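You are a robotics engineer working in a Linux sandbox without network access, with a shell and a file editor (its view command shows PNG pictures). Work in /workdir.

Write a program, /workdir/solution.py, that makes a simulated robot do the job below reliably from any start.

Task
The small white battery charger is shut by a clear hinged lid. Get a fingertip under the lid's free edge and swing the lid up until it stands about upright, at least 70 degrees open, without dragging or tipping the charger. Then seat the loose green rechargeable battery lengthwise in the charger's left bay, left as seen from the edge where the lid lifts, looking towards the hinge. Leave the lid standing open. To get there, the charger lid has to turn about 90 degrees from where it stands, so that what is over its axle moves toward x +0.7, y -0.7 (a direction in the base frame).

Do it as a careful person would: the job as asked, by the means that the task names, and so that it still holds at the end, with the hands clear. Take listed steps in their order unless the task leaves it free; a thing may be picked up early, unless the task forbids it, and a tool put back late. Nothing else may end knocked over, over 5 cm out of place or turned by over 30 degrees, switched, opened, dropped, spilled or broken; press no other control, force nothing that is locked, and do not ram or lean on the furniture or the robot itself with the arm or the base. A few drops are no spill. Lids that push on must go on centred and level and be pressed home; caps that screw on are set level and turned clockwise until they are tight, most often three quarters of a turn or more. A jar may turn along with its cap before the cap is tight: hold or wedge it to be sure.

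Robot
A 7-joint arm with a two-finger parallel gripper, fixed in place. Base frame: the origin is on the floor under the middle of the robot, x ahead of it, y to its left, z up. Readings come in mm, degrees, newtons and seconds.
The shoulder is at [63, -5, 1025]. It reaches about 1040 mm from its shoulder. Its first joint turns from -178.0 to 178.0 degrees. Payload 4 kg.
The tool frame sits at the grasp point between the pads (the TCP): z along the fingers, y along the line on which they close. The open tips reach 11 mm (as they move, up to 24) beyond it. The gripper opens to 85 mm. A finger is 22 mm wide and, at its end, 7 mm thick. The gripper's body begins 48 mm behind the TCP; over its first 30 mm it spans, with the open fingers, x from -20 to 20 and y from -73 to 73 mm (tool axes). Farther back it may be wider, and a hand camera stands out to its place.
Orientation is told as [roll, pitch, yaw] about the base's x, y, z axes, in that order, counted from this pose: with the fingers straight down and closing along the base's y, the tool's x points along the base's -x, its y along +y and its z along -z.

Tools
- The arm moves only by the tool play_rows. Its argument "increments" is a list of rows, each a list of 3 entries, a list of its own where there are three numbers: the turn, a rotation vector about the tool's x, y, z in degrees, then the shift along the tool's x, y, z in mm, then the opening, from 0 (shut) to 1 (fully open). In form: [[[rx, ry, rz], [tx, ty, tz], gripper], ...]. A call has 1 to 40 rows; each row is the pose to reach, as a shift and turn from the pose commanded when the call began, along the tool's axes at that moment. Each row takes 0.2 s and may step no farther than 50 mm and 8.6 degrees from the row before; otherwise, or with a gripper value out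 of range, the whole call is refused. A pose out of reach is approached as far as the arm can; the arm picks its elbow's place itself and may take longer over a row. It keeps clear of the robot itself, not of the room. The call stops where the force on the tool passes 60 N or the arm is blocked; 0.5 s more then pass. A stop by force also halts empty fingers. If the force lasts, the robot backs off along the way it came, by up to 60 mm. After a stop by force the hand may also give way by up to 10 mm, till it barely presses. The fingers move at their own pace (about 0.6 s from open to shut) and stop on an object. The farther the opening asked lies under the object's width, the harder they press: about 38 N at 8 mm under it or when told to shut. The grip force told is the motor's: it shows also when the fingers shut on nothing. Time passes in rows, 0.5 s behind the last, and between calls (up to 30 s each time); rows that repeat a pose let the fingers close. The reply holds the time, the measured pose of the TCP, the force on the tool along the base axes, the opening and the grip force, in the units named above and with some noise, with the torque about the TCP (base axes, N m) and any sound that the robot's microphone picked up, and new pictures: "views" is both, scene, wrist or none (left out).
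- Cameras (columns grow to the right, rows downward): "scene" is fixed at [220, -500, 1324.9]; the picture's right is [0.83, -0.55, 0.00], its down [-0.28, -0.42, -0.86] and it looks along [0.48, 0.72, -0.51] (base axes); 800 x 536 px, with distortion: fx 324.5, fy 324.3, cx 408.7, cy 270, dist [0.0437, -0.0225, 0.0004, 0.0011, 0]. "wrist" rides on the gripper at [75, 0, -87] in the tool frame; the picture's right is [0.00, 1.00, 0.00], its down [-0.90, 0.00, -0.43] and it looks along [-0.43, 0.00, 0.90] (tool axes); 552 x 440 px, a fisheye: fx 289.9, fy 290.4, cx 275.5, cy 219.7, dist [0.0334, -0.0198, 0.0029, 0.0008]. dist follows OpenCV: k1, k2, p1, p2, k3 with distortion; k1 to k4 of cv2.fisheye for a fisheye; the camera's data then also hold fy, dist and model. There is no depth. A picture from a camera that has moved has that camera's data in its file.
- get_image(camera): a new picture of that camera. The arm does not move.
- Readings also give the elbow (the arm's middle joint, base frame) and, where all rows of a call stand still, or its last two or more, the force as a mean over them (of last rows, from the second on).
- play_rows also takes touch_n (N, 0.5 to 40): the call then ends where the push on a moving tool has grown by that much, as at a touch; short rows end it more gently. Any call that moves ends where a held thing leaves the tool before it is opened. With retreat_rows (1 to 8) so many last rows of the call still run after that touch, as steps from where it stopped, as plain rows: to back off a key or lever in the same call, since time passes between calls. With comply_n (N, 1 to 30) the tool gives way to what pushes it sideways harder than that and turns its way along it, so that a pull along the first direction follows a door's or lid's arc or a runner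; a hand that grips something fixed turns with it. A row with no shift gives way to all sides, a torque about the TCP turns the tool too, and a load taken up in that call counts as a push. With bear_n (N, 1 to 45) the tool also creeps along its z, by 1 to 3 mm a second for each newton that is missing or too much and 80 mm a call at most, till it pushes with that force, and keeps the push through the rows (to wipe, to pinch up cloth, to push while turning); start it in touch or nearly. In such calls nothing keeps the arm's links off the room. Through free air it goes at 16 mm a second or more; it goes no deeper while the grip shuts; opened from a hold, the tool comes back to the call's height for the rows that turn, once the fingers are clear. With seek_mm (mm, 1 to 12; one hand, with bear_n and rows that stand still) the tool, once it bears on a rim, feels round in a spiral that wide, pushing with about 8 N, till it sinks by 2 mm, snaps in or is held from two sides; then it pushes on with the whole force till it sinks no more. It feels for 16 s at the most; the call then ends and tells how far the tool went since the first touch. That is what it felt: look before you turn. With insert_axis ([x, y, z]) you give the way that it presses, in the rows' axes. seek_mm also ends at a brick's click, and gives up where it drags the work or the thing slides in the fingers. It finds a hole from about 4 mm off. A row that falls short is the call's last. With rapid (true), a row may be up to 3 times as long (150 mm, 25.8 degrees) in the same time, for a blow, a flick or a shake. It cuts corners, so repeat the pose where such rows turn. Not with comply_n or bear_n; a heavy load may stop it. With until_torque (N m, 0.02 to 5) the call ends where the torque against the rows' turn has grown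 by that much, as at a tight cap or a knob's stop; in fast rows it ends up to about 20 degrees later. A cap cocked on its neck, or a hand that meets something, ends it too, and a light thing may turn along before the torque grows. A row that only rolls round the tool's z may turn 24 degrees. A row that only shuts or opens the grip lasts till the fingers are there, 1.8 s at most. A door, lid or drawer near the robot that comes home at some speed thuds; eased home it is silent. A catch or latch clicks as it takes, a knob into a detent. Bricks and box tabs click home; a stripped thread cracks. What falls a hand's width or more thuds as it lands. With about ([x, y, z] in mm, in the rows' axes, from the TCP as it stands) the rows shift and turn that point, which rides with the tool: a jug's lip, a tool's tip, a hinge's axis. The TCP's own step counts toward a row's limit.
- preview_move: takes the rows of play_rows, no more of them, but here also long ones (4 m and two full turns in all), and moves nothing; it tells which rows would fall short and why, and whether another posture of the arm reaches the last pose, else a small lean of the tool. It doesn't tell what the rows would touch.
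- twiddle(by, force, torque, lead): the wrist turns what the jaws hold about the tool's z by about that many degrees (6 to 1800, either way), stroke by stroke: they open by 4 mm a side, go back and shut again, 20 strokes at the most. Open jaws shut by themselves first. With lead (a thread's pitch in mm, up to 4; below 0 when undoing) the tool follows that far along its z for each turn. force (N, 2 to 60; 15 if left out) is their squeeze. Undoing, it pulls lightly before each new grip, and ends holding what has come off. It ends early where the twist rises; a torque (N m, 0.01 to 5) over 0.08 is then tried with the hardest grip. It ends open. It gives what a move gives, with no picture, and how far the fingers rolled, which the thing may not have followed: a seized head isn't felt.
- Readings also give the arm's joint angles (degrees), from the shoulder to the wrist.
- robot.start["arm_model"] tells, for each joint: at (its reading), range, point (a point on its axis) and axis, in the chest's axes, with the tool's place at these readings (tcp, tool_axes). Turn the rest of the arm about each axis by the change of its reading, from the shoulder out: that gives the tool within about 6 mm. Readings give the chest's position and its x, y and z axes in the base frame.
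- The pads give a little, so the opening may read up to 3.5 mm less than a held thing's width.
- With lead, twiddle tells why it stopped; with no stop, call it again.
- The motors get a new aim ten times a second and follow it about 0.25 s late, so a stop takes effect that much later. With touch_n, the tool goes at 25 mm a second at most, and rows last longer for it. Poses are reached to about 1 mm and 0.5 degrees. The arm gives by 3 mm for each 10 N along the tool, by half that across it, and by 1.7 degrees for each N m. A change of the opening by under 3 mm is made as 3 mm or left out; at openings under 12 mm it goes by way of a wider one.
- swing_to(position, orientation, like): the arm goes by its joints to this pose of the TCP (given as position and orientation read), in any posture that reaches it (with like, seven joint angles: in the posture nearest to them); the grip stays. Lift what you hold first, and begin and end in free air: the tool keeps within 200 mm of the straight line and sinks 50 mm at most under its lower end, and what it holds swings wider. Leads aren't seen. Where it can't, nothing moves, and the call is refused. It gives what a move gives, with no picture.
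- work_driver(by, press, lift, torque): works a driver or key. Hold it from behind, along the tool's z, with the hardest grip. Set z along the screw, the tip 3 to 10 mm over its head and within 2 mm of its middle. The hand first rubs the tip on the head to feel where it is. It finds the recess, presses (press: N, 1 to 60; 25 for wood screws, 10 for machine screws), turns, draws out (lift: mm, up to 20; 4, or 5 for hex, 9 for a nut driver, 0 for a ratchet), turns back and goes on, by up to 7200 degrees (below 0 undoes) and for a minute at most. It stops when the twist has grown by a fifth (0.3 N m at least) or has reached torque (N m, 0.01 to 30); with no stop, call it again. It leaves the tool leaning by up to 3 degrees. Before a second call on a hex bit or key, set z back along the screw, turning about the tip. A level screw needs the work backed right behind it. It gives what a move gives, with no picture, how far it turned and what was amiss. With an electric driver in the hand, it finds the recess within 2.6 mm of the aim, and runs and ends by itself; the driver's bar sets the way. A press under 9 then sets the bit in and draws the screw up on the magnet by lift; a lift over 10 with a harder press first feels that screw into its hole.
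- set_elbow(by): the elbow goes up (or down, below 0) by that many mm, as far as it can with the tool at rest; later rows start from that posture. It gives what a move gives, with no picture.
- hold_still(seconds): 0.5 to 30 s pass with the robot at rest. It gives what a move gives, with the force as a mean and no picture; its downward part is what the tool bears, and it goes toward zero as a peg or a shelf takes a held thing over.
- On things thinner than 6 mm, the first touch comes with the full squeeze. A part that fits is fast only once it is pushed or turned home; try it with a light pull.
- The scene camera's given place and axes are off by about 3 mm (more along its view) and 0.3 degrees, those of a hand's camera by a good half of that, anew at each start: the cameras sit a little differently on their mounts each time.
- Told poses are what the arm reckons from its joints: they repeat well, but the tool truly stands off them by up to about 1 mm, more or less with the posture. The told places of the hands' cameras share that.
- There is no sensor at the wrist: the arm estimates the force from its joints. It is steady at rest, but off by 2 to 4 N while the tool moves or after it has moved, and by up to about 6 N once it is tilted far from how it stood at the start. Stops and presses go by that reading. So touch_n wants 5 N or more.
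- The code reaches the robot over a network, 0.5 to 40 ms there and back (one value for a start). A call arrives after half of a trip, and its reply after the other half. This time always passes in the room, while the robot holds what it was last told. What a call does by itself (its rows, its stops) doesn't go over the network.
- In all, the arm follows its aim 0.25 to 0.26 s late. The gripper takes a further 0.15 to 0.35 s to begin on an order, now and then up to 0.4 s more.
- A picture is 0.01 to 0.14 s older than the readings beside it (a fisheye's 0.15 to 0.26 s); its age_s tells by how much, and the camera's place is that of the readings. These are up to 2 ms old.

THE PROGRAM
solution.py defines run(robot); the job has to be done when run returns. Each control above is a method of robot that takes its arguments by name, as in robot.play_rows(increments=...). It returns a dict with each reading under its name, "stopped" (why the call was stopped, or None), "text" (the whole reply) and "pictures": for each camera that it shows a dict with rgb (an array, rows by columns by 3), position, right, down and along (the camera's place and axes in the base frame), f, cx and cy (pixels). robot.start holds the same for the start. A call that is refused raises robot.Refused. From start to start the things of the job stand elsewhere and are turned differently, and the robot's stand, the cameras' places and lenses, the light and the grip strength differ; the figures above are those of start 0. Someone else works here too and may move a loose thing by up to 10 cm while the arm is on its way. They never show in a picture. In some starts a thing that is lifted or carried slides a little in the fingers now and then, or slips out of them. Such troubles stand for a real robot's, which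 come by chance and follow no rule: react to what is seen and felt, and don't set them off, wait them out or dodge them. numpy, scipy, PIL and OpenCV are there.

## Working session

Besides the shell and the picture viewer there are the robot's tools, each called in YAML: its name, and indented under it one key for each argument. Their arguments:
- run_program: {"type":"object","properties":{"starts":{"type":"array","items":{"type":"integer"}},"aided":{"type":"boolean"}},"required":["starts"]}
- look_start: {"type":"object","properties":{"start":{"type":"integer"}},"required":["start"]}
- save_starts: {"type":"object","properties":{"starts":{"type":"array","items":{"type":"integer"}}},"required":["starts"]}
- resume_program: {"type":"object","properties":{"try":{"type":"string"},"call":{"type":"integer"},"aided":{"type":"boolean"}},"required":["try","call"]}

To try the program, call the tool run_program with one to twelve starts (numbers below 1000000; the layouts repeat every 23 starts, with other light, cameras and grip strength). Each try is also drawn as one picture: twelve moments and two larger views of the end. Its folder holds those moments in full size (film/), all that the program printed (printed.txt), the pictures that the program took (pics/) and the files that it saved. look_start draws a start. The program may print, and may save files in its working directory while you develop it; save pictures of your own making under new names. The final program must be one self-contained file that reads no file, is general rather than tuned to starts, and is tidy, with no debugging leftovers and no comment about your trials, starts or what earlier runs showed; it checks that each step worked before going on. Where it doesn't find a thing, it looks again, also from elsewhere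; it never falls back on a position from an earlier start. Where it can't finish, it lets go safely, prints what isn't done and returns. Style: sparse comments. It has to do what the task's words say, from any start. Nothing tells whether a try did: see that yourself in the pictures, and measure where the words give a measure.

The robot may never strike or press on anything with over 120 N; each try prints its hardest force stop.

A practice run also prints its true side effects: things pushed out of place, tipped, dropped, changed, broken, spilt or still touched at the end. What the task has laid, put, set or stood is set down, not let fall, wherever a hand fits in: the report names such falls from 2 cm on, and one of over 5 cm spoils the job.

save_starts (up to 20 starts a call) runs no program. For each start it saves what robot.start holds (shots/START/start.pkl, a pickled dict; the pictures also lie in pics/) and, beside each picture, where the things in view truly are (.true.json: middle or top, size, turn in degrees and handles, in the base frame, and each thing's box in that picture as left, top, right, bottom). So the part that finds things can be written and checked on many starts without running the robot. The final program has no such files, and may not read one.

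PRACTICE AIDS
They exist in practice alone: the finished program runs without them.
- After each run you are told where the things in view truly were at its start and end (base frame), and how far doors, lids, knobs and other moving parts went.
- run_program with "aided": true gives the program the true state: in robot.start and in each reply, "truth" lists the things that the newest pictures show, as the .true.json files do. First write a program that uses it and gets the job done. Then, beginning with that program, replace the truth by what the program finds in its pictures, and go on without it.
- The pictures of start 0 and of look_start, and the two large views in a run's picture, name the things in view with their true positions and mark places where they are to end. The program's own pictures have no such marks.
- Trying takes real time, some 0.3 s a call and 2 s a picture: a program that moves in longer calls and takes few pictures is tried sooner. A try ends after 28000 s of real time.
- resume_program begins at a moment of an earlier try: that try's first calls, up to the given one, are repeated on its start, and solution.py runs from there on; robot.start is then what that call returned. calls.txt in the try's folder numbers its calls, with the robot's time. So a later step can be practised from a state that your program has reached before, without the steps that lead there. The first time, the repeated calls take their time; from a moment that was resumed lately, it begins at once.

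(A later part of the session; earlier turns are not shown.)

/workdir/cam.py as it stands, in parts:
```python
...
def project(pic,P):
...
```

View /workdir/m.png

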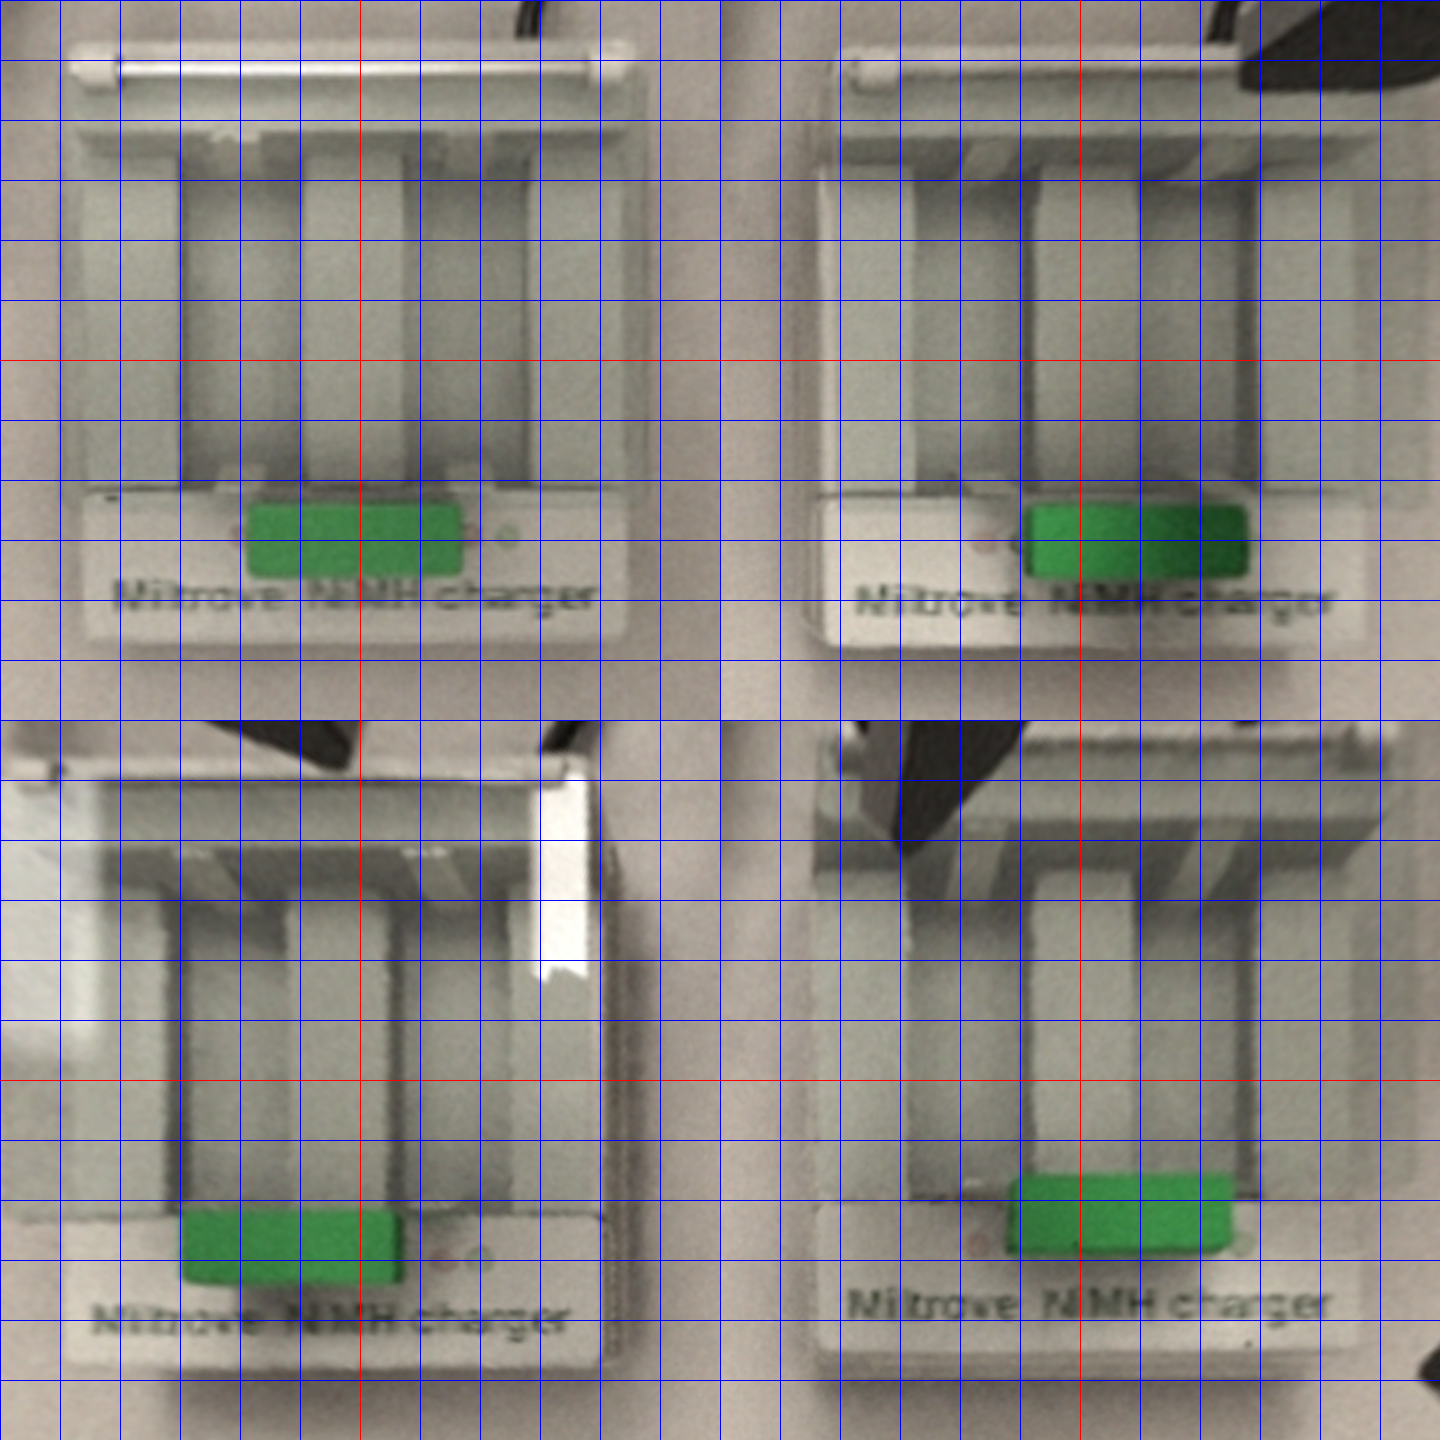

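```bash
cd /workdir; cat > base.py <<'E'
import numpy as np, cv2, pickle
from scipy.spatial.transform import Rotation as Rot
R0=np.diag([-1.,1.,-1.])
Z=np.array([0,0,1.])
def rot_of(o): return Rot.from_euler('xyz',o,degrees=True).as_matrix()@R0
def ori_of(R): return Rot.from_matrix(R@R0).as_euler('xyz',degrees=True)
def tool_rot(yaw,pitch=0,roll=0): return rot_of([roll,pitch,yaw])
class Arm:
    def __init__(s,robot):
        s.r=robot; s.take(robot.start); s.g=min(1,s.last['width']/85); s.shots=[]
    def take(s,rep):
        s.last=rep; s.p=np.array(s.last['position'],float); s.R=rot_of(s.last['orientation'])
    def path(s,poses,step=40,ang=8,views='none',**kw):
        rows=[];p,R,g=s.p,s.R,s.g
        for P,Q,G in poses:
            P=np.array(P,float); G=g if G is None else G; Q=R if Q is None else Q
            rv=Rot.from_matrix(R.T@Q).as_rotvec()
            n=int(max(1,np.ceil(np.linalg.norm(P-p)/step),np.ceil(np.degrees(np.linalg.norm(rv))/ang)))
            for i in range(1,n+1):
                rows.append((p+(P-p)*i/n,R@Rot.from_rotvec(rv*i/n).as_matrix(),G))
            p,R,g=P,Q,G
        while rows:
            ch,rows=rows[:40],rows[40:]
            inc=[[np.degrees(Rot.from_matrix(s.R.T@Q).as_rotvec()).tolist(),(s.R.T@(P-s.p)).tolist(),float(G)] for P,Q,G in ch]
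            s.take(s.r.play_rows(increments=inc,views=views if not rows else 'none',**kw)); s.g=ch[-1][2]
            print('  err',(s.p-ch[-1][0]).round(1),np.degrees(Rot.from_matrix(s.R@ch[-1][1].T).as_rotvec()).round(1),'F',s.last['contact_force'],'w',s.last['width'],s.last['gripper_force'],s.last['joint angles'],{k:v for k,v in s.last.items() if k not in ('stopped','text','time_s','position','orientation','contact_force','ft_torque','width','gripper_force','joint angles','elbow','chest position','chest axes','pictures','truth','joints allow a turn about the tool\'s z of')})
            if s.last['stopped']:
                print('STOP',s.last['stopped']); break
        return s.last
    def go(s,P,Q=None,G=None,**kw): return s.path([(P,Q,G)],**kw)
    def fine(s,P,Q,G=None,**kw):
        s.go(P,Q,G,**kw); s.go(P,Q,G)
    def shot(s,cam='wrist'):
        r=s.r.get_image(camera=cam); r['pose']=(s.p,s.R,s.last['width']); s.shots.append(r); print('shot',len(s.shots)-1,s.p,[(t['name'],t.get('now'),t.get('centre'),t.get('yaw'),t.get('tilt')) for t in r.get('truth',[]) if t['name'] in('charger lid','battery charger','rechargeable battery','sprung charger contact')]); return r
    def save(s): pickle.dump(s.shots,open('shots.pkl','wb'))
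def thing(rep,name):
    for t in rep.get('truth',[]):
        if t['name']==name: return t
u=np.array([1,-1,0])/2**.5; v=np.array([1,1,0])/2**.5
E
cat base.py > solution.py; cat >> solution.py <<'E'
def run(robot):
    a=Arm(robot)
    lid=thing(robot.start,'charger lid'); bat=thing(robot.start,'rechargeable battery')
    piv=np.array(lid['pivot']); c=piv-41*u; c[2]=0
    W=lambda U,V,z: c+U*u+V*v+z*Z
    r=robot.swing_to(position=W(-80,0,980).tolist(),orientation=[0,0,-135],like=[-5,35,0,65,0,80,55]); print(r['text']); a.take(r)
    a.shot()
    th=np.radians(60)
    zt=np.sin(th)*u-np.cos(th)*Z; yt=np.cos(th)*u+np.sin(th)*Z
    R=np.column_stack([np.cross(yt,zt),yt,zt]); L=R@np.array([0,-42.6,11])
    a.go(W(-70,0,830)-L,R,1); print(a.last['text']); a.shot(); a.shot('scene')
    a.fine(W(-42,0,785)-L,R,1); a.shot()
    a.fine(W(-39,0,768)-L,R,1,step=5); a.shot(); a.shot('scene')
    a.go(W(-32,0,768)-L,R,1,step=2); a.shot()
    a.go(W(-29,0,772)-L,R,1,step=2); a.shot()
    def arc(al,r): al=np.radians(al); return W(41-r*np.cos(al),0,771+r*np.sin(al))-L
    for a0,a1 in ((5,30),(35,60),(65,95)):
        a.path([(arc(al,69),R,1) for al in np.arange(a0,a1+1,5)],step=10); a.shot()
    a.shot('scene')
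    a.go(arc(95,69)-50*u,R); a.shot()
    robot.hold_still(seconds=2); a.shot()
    a.go(W(-40,0,920),tool_rot(-135)); a.go(W(-30,0,860),tool_rot(-135)); a.shot()
    a.go(W(-30,0,860),tool_rot(-45)); a.shot()
    a.go(W(-20,18,810),tool_rot(-45),0); a.shot()
    a.go(W(0,18,795),tool_rot(-45),0); a.shot()
    a.go(W(-10,18,810),tool_rot(-45),0.5);
    a.go(W(-20,18,795),tool_rot(-135),0.3); a.shot(); a.shot('scene')
    a.go(W(-20,18,900),tool_rot(-135),1);
    a.save()
E
```

```text
(no output)
```

run_program:
  starts: [21]
  aided: true

```text
start 21: the program ran to its end; ended at 39 s after 41 calls; force stops 0; side effects: none; picture: runs/005_start21/film.png
truly, at the start (base frame, mm): charger lid middle [685.0, -127.0, 772.0], turned to -0.0 degrees (shut 0.0, open 105.0); rechargeable battery middle [651.0, -18.0, 747.0], turned 156.0 degrees; first charger bay top [699.0, -114.0, 754.0], turned -135.0 degrees
truly, at the end (base frame, mm): charger lid middle [689.0, -129.0, 772.0], turned to -0.0 degrees (shut 0.0, open 105.0); rechargeable battery middle [651.0, -18.0, 747.0], turned 156.0 degrees; first charger bay top [702.0, -117.0, 754.0], turned -135.0 degrees; sprung charger contact middle [658.0, -124.0, 760.0], slid to -0.0 (shut 0.0, open 3.0); battery charger middle [686.0, -126.0, 754.0], turned -135.0 degrees; charger cord middle [695.0, -247.0, 793.0]; long socket rail switch middle [606.0, -238.0, 784.0], turned to 12.0 degrees (shut -12.0, open 12.0); soldering iron middle [841.0, -190.0, 776.0], turned -45.0 degrees; charger plug middle [659.0, -291.0, 791.0], turned -135.0 degrees; iron cord middle [854.0, -112.0, 748.0]; alkaline battery middle [814.0, 29.0, 751.0], turned -45.0 degrees; iron rest middle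 [843.0, -192.0, 761.0], turned -135.0 degrees; alkaline battery middle [837.0, 44.0, 751.0], turned -45.0 degrees; fan switch middle [798.0, -283.0, 755.0], turned to -12.0 degrees (shut -12.0, open 12.0); fan rotor middle [831.0, -310.0, 820.0], turned to -0.0 degrees (shut 0.0, open 360.0); fan plug middle [724.0, -356.0, 791.0], turned -135.0 degrees
truly, parts that move: charger lid turns from 0 (shut) to 105 (open) degrees: -0 at the start, -0 to 14.8 on the way, -0 at the end; sprung charger contact slides from 0 (shut) to 3 (open) mm: -0 at the start, -0 to -0 on the way, -0 at the end; long socket rail switch turns from -12 (shut) to 12 (open) degrees: 12 at the start, 12 to 12 on the way, 12 at the end; fan switch turns from -12 (shut) to 12 (open) degrees: -12 at the start, -12 to -12 on the way, -12 at the end; fan rotor turns from 0 (shut) to 360 (open) degrees: -0 at the start, -0 to -0 on the way, -0 at the end
]
  err [-0.9 -0.  -0.4] [ 0.2 -0.1  0.1] F [1.0, -0.2, 0.6] w 85.2 0.1 [-20.7, 52.3, -24.1, 63.5, 20.1, 68.0, 132.7] {}
shot 15 [ 659.9 -102.8  859.6] [('charger lid', 14.8, [691.0, -133.0, 781.0], None, None), ('rechargeable battery', None, [651.0, -18.0, 747.0], 156.0, 0), ('sprung charger contact', -0.0, [685.0, -102.0, 760.0], None, None), ('sprung charger contact', -0.0, [659.0, -128.0, 760.0], None, None), ('battery charger', None, [687.0, -129.0, 754.0], -135.0, 0)]
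  err [ 0.6 -0.3  0.1] [-0.1  0.3 -0.3] F [-0.3, 1.0, -0.6] w 0.0 26.3 [-18.4, 58.3, -22.7, 59.8, 21.3, 65.8, 131.6] {}
shot 16 [681.2 -97.4 810.1] [('charger lid', 8.0, [690.0, -133.0, 777.0], None, None), ('rechargeable battery', None, [651.0, -18.0, 747.0], 156.0, 0), ('sprung charger contact', -0.0, [685.0, -102.0, 760.0], None, None), ('sprung charger contact', -0.0, [659.0, -128.0, 760.0], None, None), ('battery charger', None, [687.0, -129.0, 754.0], -135.0, 0)]
  err [-0.2  0.1  1.9] [ 0.1 -0.2 -0.2] F [-1.2, 1.2, 4.6] w 0.0 22.8 [-19.0, 61.0, -22.6, 56.3, 21.5, 66.0, 133.4] {'heard': 'thud'}
shot 17 [ 694.5 -111.2  796.9] [('charger lid', -0.0, [691.0, -133.0, 772.0], None, None), ('rechargeable battery', None, [651.0, -18.0, 747.0], 156.0, 0), ('sprung charger contact', -0.0, [686.0, -103.0, 760.0], None, None), ('battery charger', None, [688.0, -130.0, 754.0], -135.0, 0), ('sprung charger contact', -0.0, [660.0, -129.0, 760.0], None, None)]
  err [-1.   0.  -1.9] [-0.   0.3  0.1] F [0.2, -0.1, 0.7] w 42.8 0.1 [-18.7, 59.4, -22.8, 57.8, 21.4, 66.7, 132.8] {}
  err [1.2 0.4 2. ] [ 0.1 -0.3  0.1] F [-0.5, 0.0, 4.6] w 26.0 0.2 [-10.4, 56.7, -3.1, 61.8, 2.8, 61.2, 52.5] {}
shot 18 [681.8 -96.7 797. ] [('charger lid', -0.0, [689.0, -129.0, 772.0], None, None), ('rechargeable battery', None, [651.0, -18.0, 747.0], 156.0, 0), ('sprung charger contact', -0.0, [684.0, -99.0, 760.0], None, None), ('sprung charger contact', -0.0, [658.0, -124.0, 760.0], None, None), ('battery charger', None, [686.0, -126.0, 754.0], -135.0, 0)]
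shot 19 [681.8 -96.7 797. ] [('charger lid', -0.0, [689.0, -129.0, 772.0], None, None), ('rechargeable battery', None, [651.0, -18.0, 747.0], 156.0, 0), ('sprung charger contact', -0.0, [684.0, -99.0, 760.0], None, None), ('sprung charger contact', -0.0, [658.0, -124.0, 760.0], None, None), ('battery charger', None, [686.0, -126.0, 754.0], -135.0, 0)]
  err [-0.5 -0.3 -1.9] [-0.2  0.2  0. ] F [0.3, 1.0, 0.2] w 85.2 0.1 [-10.3, 50.9, -3.3, 54.6, 2.8, 74.8, 52.5] {}
```

```bash
cd /workdir; cut -c1-260 runs/005_start21/printed.txt | head -70; cat > show.py <<'E'
import pickle,cv2,numpy as np,sys
S=pickle.load(open(f'{sys.argv[1]}/shots.pkl','rb'))
ims=[]
for i in map(int,sys.argv[2].split(',')):
    p=list(S[i]['pictures'].values())[0]; im=p['rgb'][:,:,::-1].copy()
    if im.shape[1]!=552:
        from cam import project
        x,y=project(p,S[i]['pose'][0]).astype(int); im=cv2.copyMakeBorder(im,200,200,200,200,0)
        im=cv2.resize(im[y+200-88:y+200+88,x+200-110:x+200+110],(552,440),interpolation=cv2.INTER_CUBIC)
    cv2.putText(im,str(i),(5,25),0,0.9,(0,255,255),2); ims.append(im)
while len(ims)%3: ims.append(ims[0]*0)
cv2.imwrite('m.png',np.vstack([np.hstack(ims[i:i+3]) for i in range(0,len(ims),3)]))
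E
python3 show.py runs/005_start21 2,3,4,5,6,7,8,9,10
```

```text
time_s: 5.0
position: [625.6, -67.4, 979.7]
orientation: [0.0, -0.2, -134.9]
contact_force: [-0.5, 0.6, -0.2]
ft_torque: [-0.25, -0.08, 0.05]
width: 85.2
gripper_force: 0.1
joint angles: [-5.6, 38.5, 2.5, 63.3, -1.4, 78.3, 53.0]
elbow: [320.1, -31.1, 1354.0]
chest position: [0.1, 0.1, 1024.8]
chest axes: [[1.0, 0.0, 0.0], [0.0, 1.0, 0.0], [0.0, 0.0, 1.0]]
shot 0 [625.6 -67.4 979.7] [('charger lid', -0.0, [685.0, -127.0, 772.0], None, None), ('rechargeable battery', None, [651.0, -18.0, 747.0], 156.0, 0), ('sprung charger contact', -0.0, [655.0, -122.0, 760.0], None, None), ('battery charger', None, [682.0, -124
  err [-0.1  0.5  0.2] [ 0.2 -0.2 -0.1] F [0.7, 1.1, -0.2] w 85.2 0.1 [56.6, 66.7, 67.9, 116.5, 24.3, -6.1, -8.0] {}
time_s: 7.3
position: [640.7, -82.3, 872.6]
orientation: [60.0, 0.3, -135.1]
contact_force: [0.7, 1.1, -0.2]
ft_torque: [0.22, -0.12, -0.14]
width: 85.2
gripper_force: 0.1
joint angles: [56.6, 66.7, 67.9, 116.5, 24.3, -6.1, -8.0]
elbow: [282.0, 318.9, 1186.0]
joints allow a turn about the tool's z of: [280.0, -260.0]
chest position: [0.1, 0.1, 1024.8]
chest axes: [[1.0, 0.0001, -0.0001], [-0.0001, 1.0, 0.0], [0.0001, 0.0, 1.0]]
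shot 1 [640.7 -82.3 872.6] [('charger lid', -0.0, [685.0, -127.0, 772.0], None, None), ('rechargeable battery', None, [651.0, -18.0, 747.0], 156.0, 0), ('sprung charger contact', -0.0, [655.0, -122.0, 760.0], None, None), ('sprung charger contact', -0.0, [681.
shot 2 [640.7 -82.3 872.6] [('charger lid', -0.0, [685.0, -127.0, 772.0], None, None), ('rechargeable battery', None, [651.0, -18.0, 747.0], 156.0, 0), ('sprung charger contact', -0.0, [655.0, -122.0, 760.0], None, None), ('sprung charger contact', -0.0, [681.
  err [ 0.4 -0.4 -0.4] [-0.  -0.3 -0.1] F [-0.3, 2.3, 1.8] w 85.2 0.0 [52.1, 74.3, 66.1, 113.1, 21.1, -9.9, -9.7] {}
  err [-0.5  0.   0.5] [-0.1  0.3 -0.1] F [-1.2, 2.0, 1.0] w 85.2 0.0 [52.0, 73.7, 65.9, 113.0, 21.6, -9.4, -9.4] {}
shot 3 [ 660.1 -102.6  827.9] [('charger lid', -0.0, [685.0, -127.0, 772.0], None, None), ('rechargeable battery', None, [651.0, -18.0, 747.0], 156.0, 0), ('sprung charger contact', -0.0, [655.0, -122.0, 760.0], None, None), ('sprung charger contact', -0.0, [6
  err [0.4 0.3 0.6] [-0.1  0.2 -0.1] F [0.5, 2.6, 1.1] w 85.2 0.0 [51.5, 76.4, 65.3, 112.1, 20.2, -10.2, -10.2] {}
  err [ 0.1 -0.  -0.8] [ 0.  -0.3  0.4] F [1.0, 2.2, 1.6] w 85.2 0.0 [51.6, 77.1, 65.7, 112.7, 19.7, -11.8, -10.3] {}
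shot 4 [ 662.9 -104.8  809.6] [('charger lid', -0.0, [685.0, -127.0, 772.0], None, None), ('rechargeable battery', None, [651.0, -18.0, 747.0], 156.0, 0), ('sprung charger contact', -0.0, [655.0, -122.0, 760.0], None, None), ('sprung charger contact', -0.0, [6
shot 5 [ 662.9 -104.8  809.6] [('charger lid', -0.0, [685.0, -127.0, 772.0], None, None), ('rechargeable battery', None, [651.0, -18.0, 747.0], 156.0, 0), ('sprung charger contact', -0.0, [655.0, -122.0, 760.0], None, None), ('sprung charger contact', -0.0, [6
  err [-0.  -0.9  0.9] [ 0.   0.4 -0.1] F [0.2, 4.2, 2.1] w 85.2 0.3 [50.2, 76.1, 65.1, 111.4, 20.7, -10.4, -9.8] {}
shot 6 [ 667.7 -110.6  811.3] [('charger lid', -0.0, [688.0, -130.0, 772.0], None, None), ('rechargeable battery', None, [651.0, -18.0, 747.0], 156.0, 0), ('sprung charger contact', -0.0, [658.0, -126.0, 760.0], None, None), ('sprung charger contact', -0.0, [6
  err [-0.3  0.7 -0.8] [ 0.2 -0.1 -0.1] F [-0.7, 2.1, 0.2] w 85.2 0.0 [50.1, 76.0, 65.3, 111.4, 20.4, -10.7, -9.9] {}
shot 7 [ 669.5 -111.1  813.6] [('charger lid', -0.0, [688.0, -130.0, 772.0], None, None), ('rechargeable battery', None, [651.0, -18.0, 747.0], 156.0, 0), ('sprung charger contact', -0.0, [683.0, -100.0, 760.0], None, None), ('sprung charger contact', -0.0, [6
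  err [ 0.2 -0.3 -0.1] [ 0.2 -0.1 -0.1] F [-1.0, 2.6, 1.0] w 85.2 0.1 [48.6, 70.6, 65.8, 110.8, 23.5, -8.9, -7.3] {}
shot 8 [ 677.3 -119.4  847.8] [('charger lid', 14.8, [691.0, -133.0, 781.0], None, None), ('rechargeable battery', None, [651.0, -18.0, 747.0], 156.0, 0), ('sprung charger contact', -0.0, [685.0, -102.0, 760.0], None, None), ('sprung charger contact', -0.0, [6
  err [-0.2  0.7  0.1] [-0.2 -0.2  0.4] F [-0.4, 2.2, 0.7] w 85.2 0.1 [45.4, 67.2, 65.9, 108.3, 26.1, -8.0, -5.1] {}
shot 9 [ 694.7 -136.2  873.2] [('charger lid', 14.8, [691.0, -133.0, 781.0], None, None), ('rechargeable battery', None, [651.0, -18.0, 747.0], 156.0, 0), ('sprung charger contact', -0.0, [685.0, -102.0, 760.0], None, None), ('sprung charger contact', -0.0, [6
  err [-0.2 -0.9  0.2] [-0.2 -0.2 -0.1] F [-0.7, 1.6, 1.0] w 85.2 0.1 [39.2, 65.6, 63.5, 102.5, 28.2, -6.0, -3.6] {}
shot 10 [ 723.4 -166.5  882.3] [('charger lid', 14.8, [691.0, -133.0, 781.0], None, None), ('rechargeable battery', None, [651.0, -18.0, 747.0], 156.0, 0), ('battery charger', None, [687.0, -129.0, 754.0], -135.0, 0), ('sprung charger contact', -0.0, [659.0, -
shot 11 [ 723.4 -166.5  882.3] [('charger lid', 14.8, [691.0, -133.0, 781.0], None, None), ('rechargeable battery', None, [651.0, -18.0, 747.0], 156.0, 0), ('battery charger', None, [687.0, -129.0, 754.0], -135.0, 0), ('sprung charger contact', -0.0, [659.0, -
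  err [-0.7  0.6  0.7] [ 0.1  0.3 -0.1] F [-0.1, 2.0, 0.2] w 85.2 0.0 [46.4, 64.6, 65.4, 108.9, 26.6, -5.8, -4.1] {}
shot 12 [ 687.5 -129.6  882.8] [('charger lid', 14.8, [691.0, -133.0, 781.0], None, None), ('rechargeable battery', None, [651.0, -18.0, 747.0], 156.0, 0), ('sprung charger contact', -0.0, [685.0, -102.0, 760.0], None, None), ('sprung charger contact', -0.0, [
shot 13 [ 687.5 -129.6  882.8] [('charger lid', 14.8, [691.0, -133.0, 781.0], None, None), ('rechargeable battery', None, [651.0, -18.0, 747.0], 156.0, 0), ('sprung charger contact', -0.0, [685.0, -102.0, 760.0], None, None), ('sprung charger contact', -0.0, [
  err [ 0.9 -0.1 -1.8] [-0.1 -0.1  0.1] F [1.0, 1.1, -0.5] w 85.2 0.0 [-10.4, 45.8, -2.5, 61.0, 1.9, 73.2, 53.2] {}
  err [0.9 0.3 2.3] [-0.1 -0.1  0.1] F [-1.4, 0.9, -0.2] w 85.2 0.0 [-10.9, 49.9, -2.5, 63.5, 2.1, 66.5, 53.5] {}
shot 14 [ 661.7 -102.5  862.3] [('charger lid', 14.8, [691.0, -133.0, 781.0], None, None), ('rechargeable battery', None, [651.0, -18.0, 747.0], 156.0, 0), ('sprung charger contact', -0.0, [685.0, -102.0, 760.0], None, None), ('sprung charger contact', -0.0, [
  err [-0.9 -0.  -0.4] [ 0.2 -0.1  0.1] F [1.0, -0.2, 0.6] w 85.2 0.1 [-20.7, 52.3, -24.1, 63.5, 20.1, 68.0, 132.7] {}
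shot 15 [ 659.9 -102.8  859.6] [('charger lid', 14.8, [691.0, -133.0, 781.0], None, None), ('rechargeable battery', None, [651.0, -18.0, 747.0], 156.0, 0), ('sprung charger contact', -0.0, [685.0, -102.0, 760.0], None, None), ('sprung charger contact', -0.0, [
  err [ 0.6 -0.3  0.1] [-0.1  0.3 -0.3] F [-0.3, 1.0, -0.6] w 0.0 26.3 [-18.4, 58.3, -22.7, 59.8, 21.3, 65.8, 131.6] {}
shot 16 [681.2 -97.4 810.1] [('charger lid', 8.0, [690.0, -133.0, 777.0], None, None), ('rechargeable battery', None, [651.0, -18.0, 747.0], 156.0, 0), ('sprung charger contact', -0.0, [685.0, -102.0, 760.0], None, None), ('sprung charger contact', -0.0, [659.
  err [-0.2  0.1  1.9] [ 0.1 -0.2 -0.2] F [-1.2, 1.2, 4.6] w 0.0 22.8 [-19.0, 61.0, -22.6, 56.3, 21.5, 66.0, 133.4] {'heard': 'thud'}
shot 17 [ 694.5 -111.2  796.9] [('charger lid', -0.0, [691.0, -133.0, 772.0], None, None), ('rechargeable battery', None, [651.0, -18.0, 747.0], 156.0, 0), ('sprung charger contact', -0.0, [686.0, -103.0, 760.0], None, None), ('battery charger', None, [688.0, 
  err [-1.   0.  -1.9] [-0.   0.3  0.1] F [0.2, -0.1, 0.7] w 42.8 0.1 [-18.7, 59.4, -22.8, 57.8, 21.4, 66.7, 132.8] {}
  err [1.2 0.4 2. ] [ 0.1 -0.3  0.1] F [-0.5, 0.0, 4.6] w 26.0 0.2 [-10.4, 56.7, -3.1, 61.8, 2.8, 61.2, 52.5] {}
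shot 18 [681.8 -96.7 797. ] [('charger lid', -0.0, [689.0, -129.0, 772.0], None, None), ('rechargeable battery', None, [651.0, -18.0, 747.0], 156.0, 0), ('sprung charger contact', -0.0, [684.0, -99.0, 760.0], None, None), ('sprung charger contact', -0.0, [658.
shot 19 [681.8 -96.7 797. ] [('charger lid', -0.0, [689.0, -129.0, 772.0], None, None), ('rechargeable battery', None, [651.0, -18.0, 747.0], 156.0, 0), ('sprung charger contact', -0.0, [684.0, -99.0, 760.0], None, None), ('sprung charger contact', -0.0, [658.
  err [-0.5 -0.3 -1.9] [-0.2  0.2  0. ] F [0.3, 1.0, 0.2] w 85.2 0.1 [-10.3, 50.9, -3.3, 54.6, 2.8, 74.8, 52.5] {}
```

View /workdir/m.png

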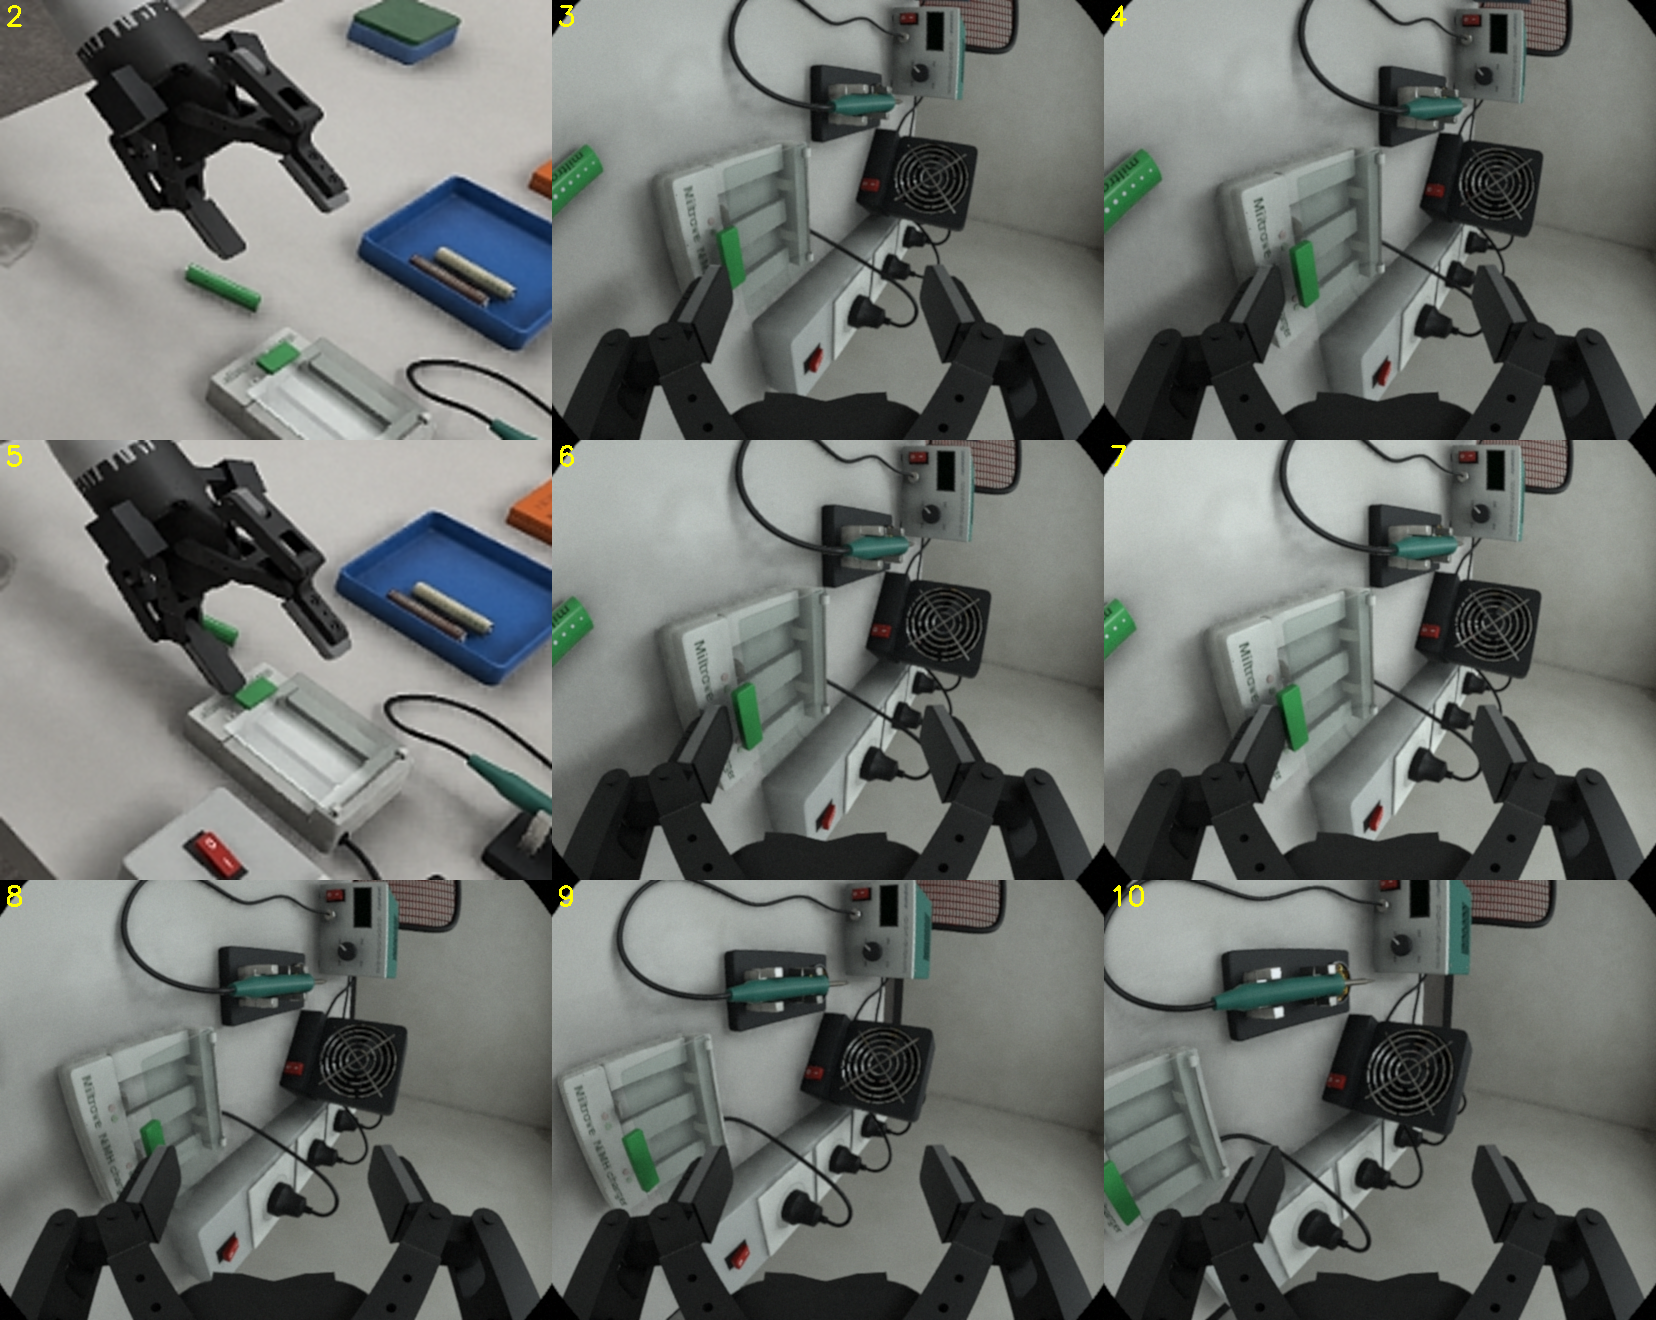

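```bash
cd /workdir; python3 - <<'E'
import pickle,numpy as np,cv2
from cam import *
S=pickle.load(open('runs/005_start21/shots.pkl','rb'))
u=np.array([1,-1,0])/2**.5; v=np.array([1,1,0])/2**.5; c=np.array([711,-153,0])-41*u
def crop(i,x0,y0,w=100,h=100,k=8,draw=True):
    p=S[i]['pictures']['wrist']; P,R,wd=S[i]['pose']
    im=p['rgb'][y0:y0+h,x0:x0+w,::-1]
    im=cv2.resize(im,None,fx=k,fy=k,interpolation=cv2.INTER_CUBIC)
    im=(255*(im/255.)**0.6).astype(np.uint8)
    def dot(Q,col):
        q=(project(p,Q)-[x0,y0]+.5)*k-.5; cv2.circle(im,tuple(q.round().astype(int)),3,col,-1)
    for sx in (11,-11):
        for y in (-42.6,-49.6,42.6,49.6):
            for z in (11,-26.5): dot(P+R@[sx,y,z],(0,0,255))
    for U in (-35,-24):
        for V in (-16,16):
            for z in (770,773): dot(c+U*u+V*v+[0,0,z],(255,0,0))
    cv2.putText(im,f'{i} {x0},{y0}',(5,25),0,0.8,(0,255,255),2)
    return im
cv2.imwrite('m.png',np.vstack([np.hstack([crop(4,125,230),crop(6,125,230)]),np.hstack([crop(0,110,250),crop(0,350,250)])]))
for i in (0,4):
    p=S[i]['pictures']['wrist']; P,R,wd=S[i]['pose']
    print(R.T@(p['position']-P),R.T@p['right'],R.T@p['along'])
E
```

```text
[ 75.85548824  -0.36205781 -86.26531063] [1.64913477e-03 9.99994811e-01 9.42440195e-05] [-4.30593141e-01  5.15772765e-04  9.02508549e-01]
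[ 75.91908068  -0.74710354 -87.29544676] [0.00102987 0.99996144 0.00187195] [-0.43018054 -0.0013086   0.90279493]
```

View /workdir/m.png

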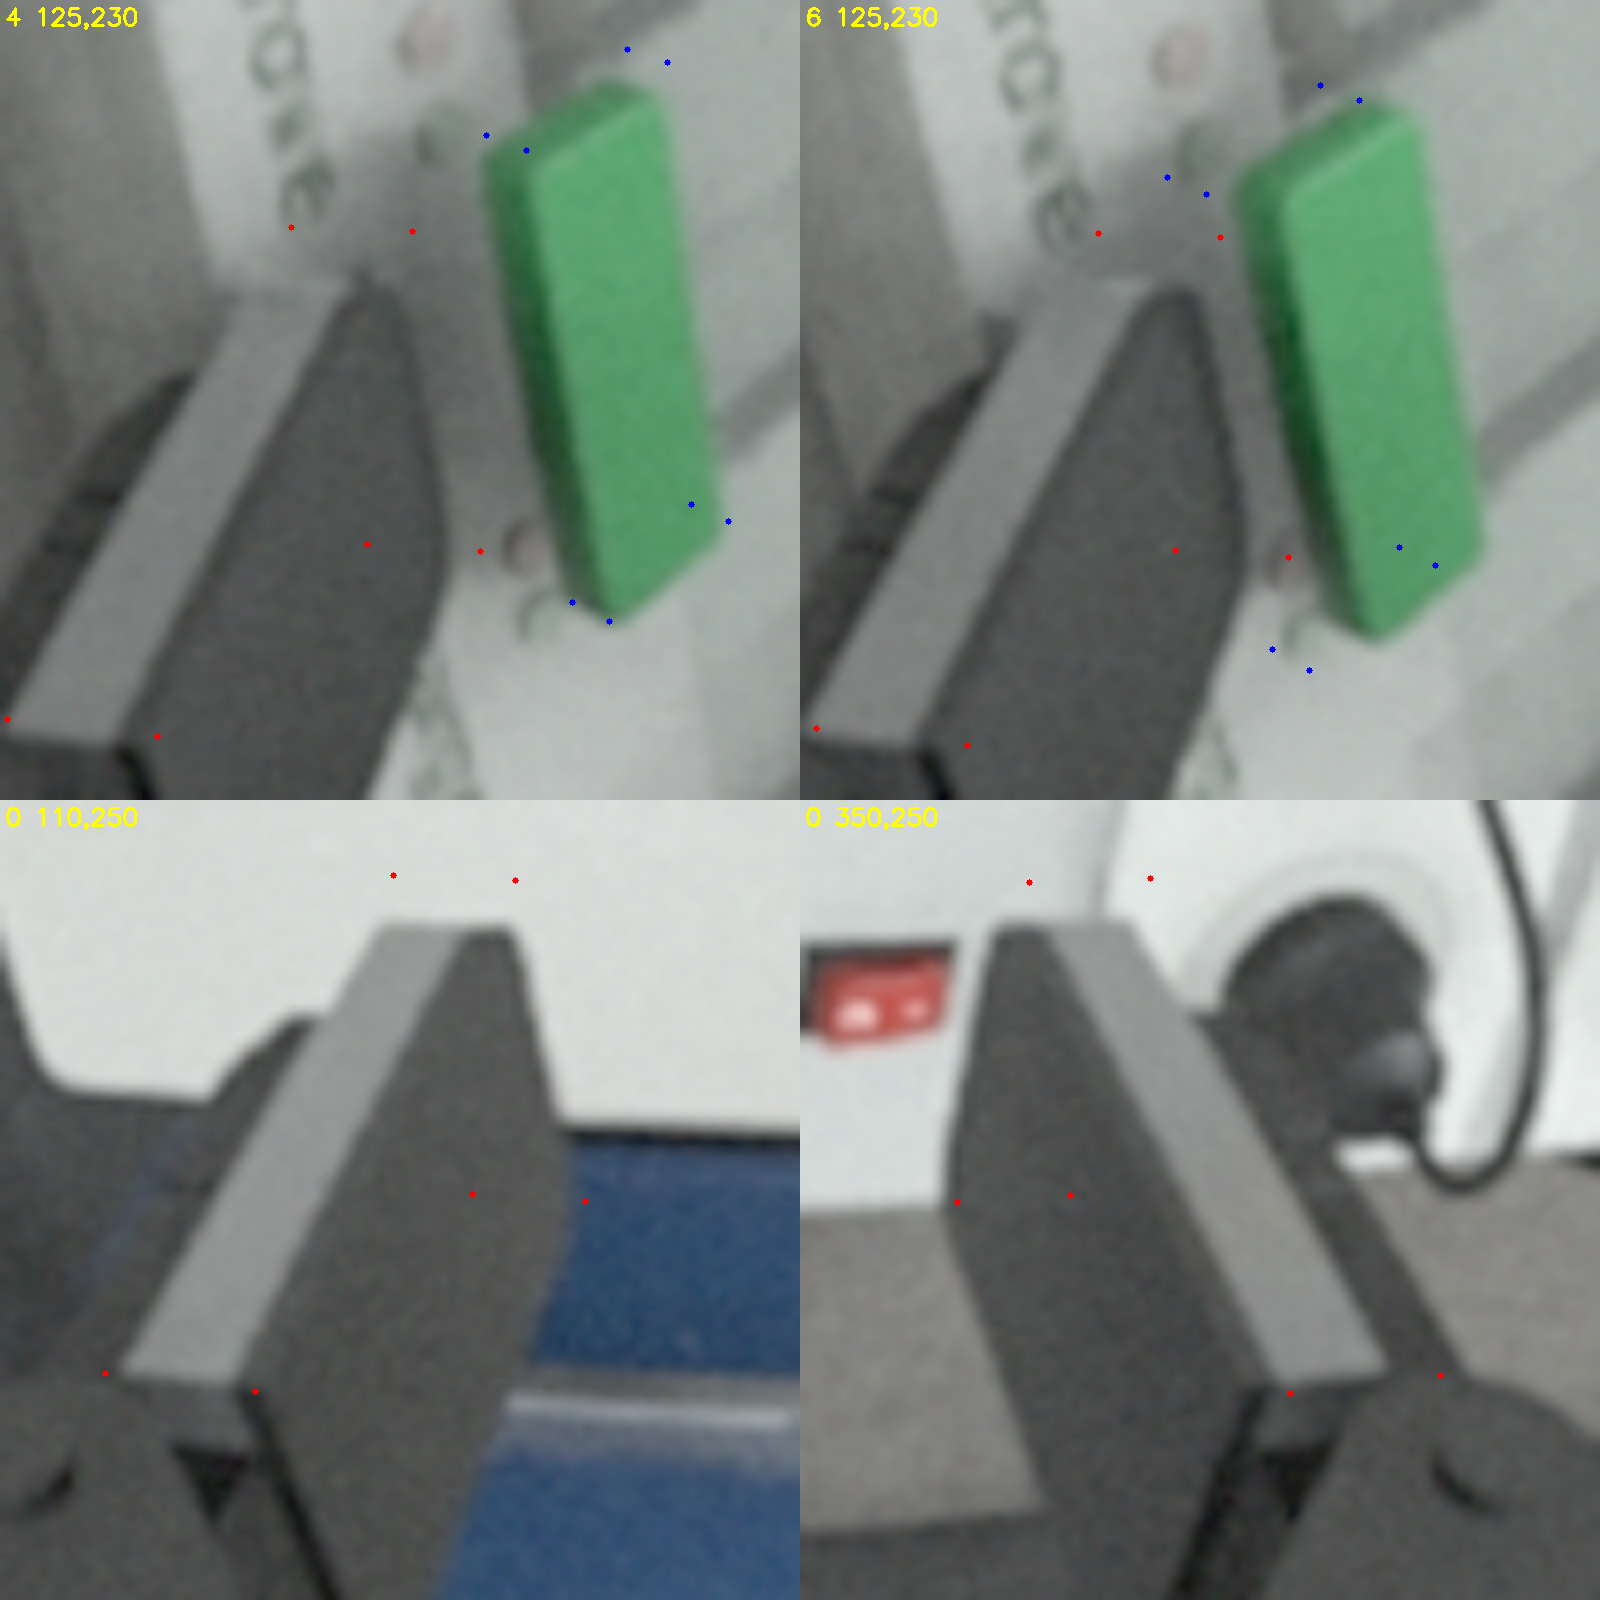

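```bash
cd /workdir; cat base.py > solution.py; cat >> solution.py <<'E'
def run(robot):
    a=Arm(robot)
    lid=thing(robot.start,'charger lid'); bat=thing(robot.start,'rechargeable battery')
    piv=np.array(lid['pivot']); c=piv-41*u; c[2]=0
    W=lambda U,V,z: c+U*u+V*v+z*Z
    r=robot.swing_to(position=W(-80,0,980).tolist(),orientation=[0,0,-135],like=[-5,35,0,65,0,80,55]); a.take(r)
    th=np.radians(50)
    zt=np.sin(th)*u-np.cos(th)*Z; yt=np.cos(th)*u+np.sin(th)*Z
    R=np.column_stack([np.cross(yt,zt),yt,zt]); L0=np.array([0,-42.6,11]); L=R@L0
    def tip(tag=''):
        q=a.p+a.R@L0-c; print(tag,'t',a.last['time_s'],'tip',np.round([q@u,q@v,q[2]],2),'F',np.round(np.array(a.last['contact_force'])@np.array([u,v,Z]).T,1),np.degrees(Rot.from_matrix(a.R@R.T).as_rotvec()).round(1),a.last['stopped'])
    def hold(n=3):
        for i in range(n): a.take(robot.hold_still(seconds=0.5)); tip('  hold')
    def rel(d,n,k=0,**kw):
        d=a.R.T@(d[0]*u+d[1]*v+d[2]*Z)
        a.take(robot.play_rows(increments=[[[0,0,0],(d*min(i,n)/n).tolist(),1] for i in range(1,n+k+1)],views='none',**kw)); tip(f'rel')
    a.go(W(-70,0,830)-L,R,1); tip('go'); hold()
    a.go(W(-42,0,785)-L,R,1); tip('go'); hold()
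    for d in ([0,0,-3],[0,0,-1],[0,0,1],[0,0,1],[2,0,0],[-2,0,0],[0,0,-0.5],[0,0,-.5],[0,0,0]):
        print(d); rel(d,2); hold(2)
    a.go(W(-40,0,772)-L,R,1); tip('go'); hold()
    for i in range(14):
        rel([0,0,-0.7],1,3)
        if i%3==0: a.shot()
        if a.last['contact_force'][2]>10: break
    print(a.last['text'])
    rel([0,0,8],3); hold(2)
    rel([0,0,-12],24,touch_n=5); print(a.last['text']); hold(2)
    rel([0,0,0],1); hold(1)
    rel([0,0,8],3); hold(2)
    a.save()
E
```

```text
(no output)
```

run_program:
  starts: [21]
  aided: true

```text
start 21: the program ran to its end; ended at 79 s after 70 calls; force stops 0; side effects: none; picture: runs/006_start21/film.png
truly, at the start (base frame, mm): charger lid middle [685.0, -127.0, 772.0], turned to -0.0 degrees (shut 0.0, open 105.0); rechargeable battery middle [651.0, -18.0, 747.0], turned 156.0 degrees; first charger bay top [699.0, -114.0, 754.0], turned -135.0 degrees
truly, at the end (base frame, mm): charger lid middle [687.0, -128.0, 772.0], turned to -0.0 degrees (shut 0.0, open 105.0); rechargeable battery middle [651.0, -18.0, 747.0], turned 156.0 degrees; first charger bay top [700.0, -116.0, 754.0], turned -135.0 degrees; sprung charger contact middle [656.0, -124.0, 760.0], slid to -0.0 (shut 0.0, open 3.0); sprung charger contact middle [682.0, -98.0, 760.0], slid to -0.0 (shut 0.0, open 3.0); battery charger middle [684.0, -125.0, 754.0], turned -135.0 degrees; charger cord middle [695.0, -246.0, 793.0]; long socket rail switch middle [606.0, -238.0, 784.0], turned to 12.0 degrees (shut -12.0, open 12.0); soldering iron middle [841.0, -190.0, 776.0], turned -45.0 degrees; charger plug middle [659.0, -291.0, 791.0], turned -135.0 degrees; iron cord middle [854.0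, -112.0, 748.0]; iron rest middle [843.0, -192.0, 761.0], turned -135.0 degrees; alkaline battery middle [814.0, 29.0, 751.0], turned -45.0 degrees; fan switch middle [798.0, -283.0, 755.0], turned to -12.0 degrees (shut -12.0, open 12.0); alkaline battery middle [837.0, 44.0, 751.0], turned -45.0 degrees; fan rotor middle [831.0, -310.0, 820.0], turned to -0.0 degrees (shut 0.0, open 360.0)
truly, parts that move: charger lid turns from 0 (shut) to 105 (open) degrees: -0 at the start, -0 to -0 on the way, -0 at the end; sprung charger contact slides from 0 (shut) to 3 (open) mm: -0 at the start, -0 to -0 on the way, -0 at the end; long socket rail switch turns from -12 (shut) to 12 (open) degrees: 12 at the start, 12 to 12 on the way, 12 at the end; fan switch turns from -12 (shut) to 12 (open) degrees: -12 at the start, -12 to -12 on the way, -12 at the end; fan rotor turns from 0 (shut) to 360 (open) degrees: -0 at the start, -0 to -0 on the way, -0 at the end
'sprung charger contact', -0.0, [656.0, -122.0, 760.0], None, None), ('sprung charger contact', -0.0, [681.0, -97.0, 760.0], None, None), ('battery charger', None, [683.0, -124.0, 754.0], -135.0, 0)]
rel t 64.1 tip [-3.9690e+01  1.0000e-01  7.6293e+02] F [-2.   1.8  3.1] [ 0.1 -0.  -0.1] None
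time_s: 64.1
position: [667.4, -109.4, 802.6]
orientation: [49.9, 0.1, -135.1]
contact_force: [-0.1, 2.7, 3.1]
mean force: [-0.24, 2.62, 2.78]
ft_torque: [0.13, 0.07, 0.05]
width: 85.5
gripper_force: 0.1
joint angles: [41.2, 63.7, 54.4, 108.5, 29.3, -5.2, -5.8]
elbow: [351.0, 244.0, 1207.0]
joints allow a turn about the tool's z of: [290.0, -270.0]
chest position: [0.1, 0.1, 1024.8]
chest axes: [[1.0, 0.0, 0.0], [0.0, 1.0, 0.0], [0.0, 0.0, 1.0]]
rel t 65.2 tip [-3.8770e+01  3.0000e-02  7.7033e+02] F [-1.6  0.8 -1.1] [ 0.1 -0.  -0.1] None
  hold t 66.2 tip [-3.8700e+01  1.0000e-01  7.7033e+02] F [-1.6  0.7 -0.8] [ 0.1 -0.  -0.1] None
  hold t 67.3 tip [-3.8700e+01  1.0000e-01  7.7033e+02] F [-1.3  0.8 -0.8] [ 0.1 -0.  -0.1] None
rel t 71.7 tip [-3.9120e+01 -5.3000e-01  7.6293e+02] F [-1.6  1.   2.5] [-0.2 -0.1 -0.1] stopped in row 20: the force on the tool changed by as much as was asked; the commanded pose now lies on the row's line, as far along as the tool got
time_s: 71.7
position: [667.3, -110.0, 802.7]
orientation: [50.2, -0.1, -135.1]
contact_force: [-0.4, 1.8, 2.5]
ft_torque: [0.26, -0.29, -0.02]
width: 85.5
gripper_force: 0.1
joint angles: [41.6, 64.1, 54.9, 108.6, 28.9, -5.4, -5.8]
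elbow: [349.8, 246.9, 1204.2]
joints allow a turn about the tool's z of: [290.0, -270.0]
chest position: [0.1, 0.1, 1024.8]
chest axes: [[1.0, 0.0, 0.0], [0.0, 1.0, 0.0], [0.0, 0.0, 1.0]]
stopped in row 20: the force on the tool changed by as much as was asked; the commanded pose now lies on the row's line, as far along as the tool got
  hold t 72.8 tip [-3.9340e+01 -6.0000e-01  7.6203e+02] F [-2.   1.3  2.6] [-0.2 -0.1 -0.1] None
  hold t 73.8 tip [-3.9340e+01 -6.0000e-01  7.6213e+02] F [-1.8  1.1  2.5] [-0.2 -0.1 -0.1] None
rel t 74.5 tip [-3.9340e+01 -6.0000e-01  7.6213e+02] F [-2.1  1.3  2.6] [-0.2 -0.1 -0.1] None
  hold t 75.5 tip [-3.9340e+01 -6.0000e-01  7.6213e+02] F [-2.2  0.9  2.9] [-0.2 -0.1 -0.1] None
rel t 76.7 tip [-39.41  -0.88 769.53] F [-1.3  2.1 -0.2] [-0.3  0.  -0.1] None
  hold t 77.7 tip [-3.9270e+01 -6.7000e-01  7.6953e+02] F [-1.   2.   0.3] [-0.2 -0.1 -0.1] None
  hold t 78.7 tip [-3.9270e+01 -6.7000e-01  7.6953e+02] F [-1.3  1.9  0.3] [-0.2 -0.1 -0.1] None
```

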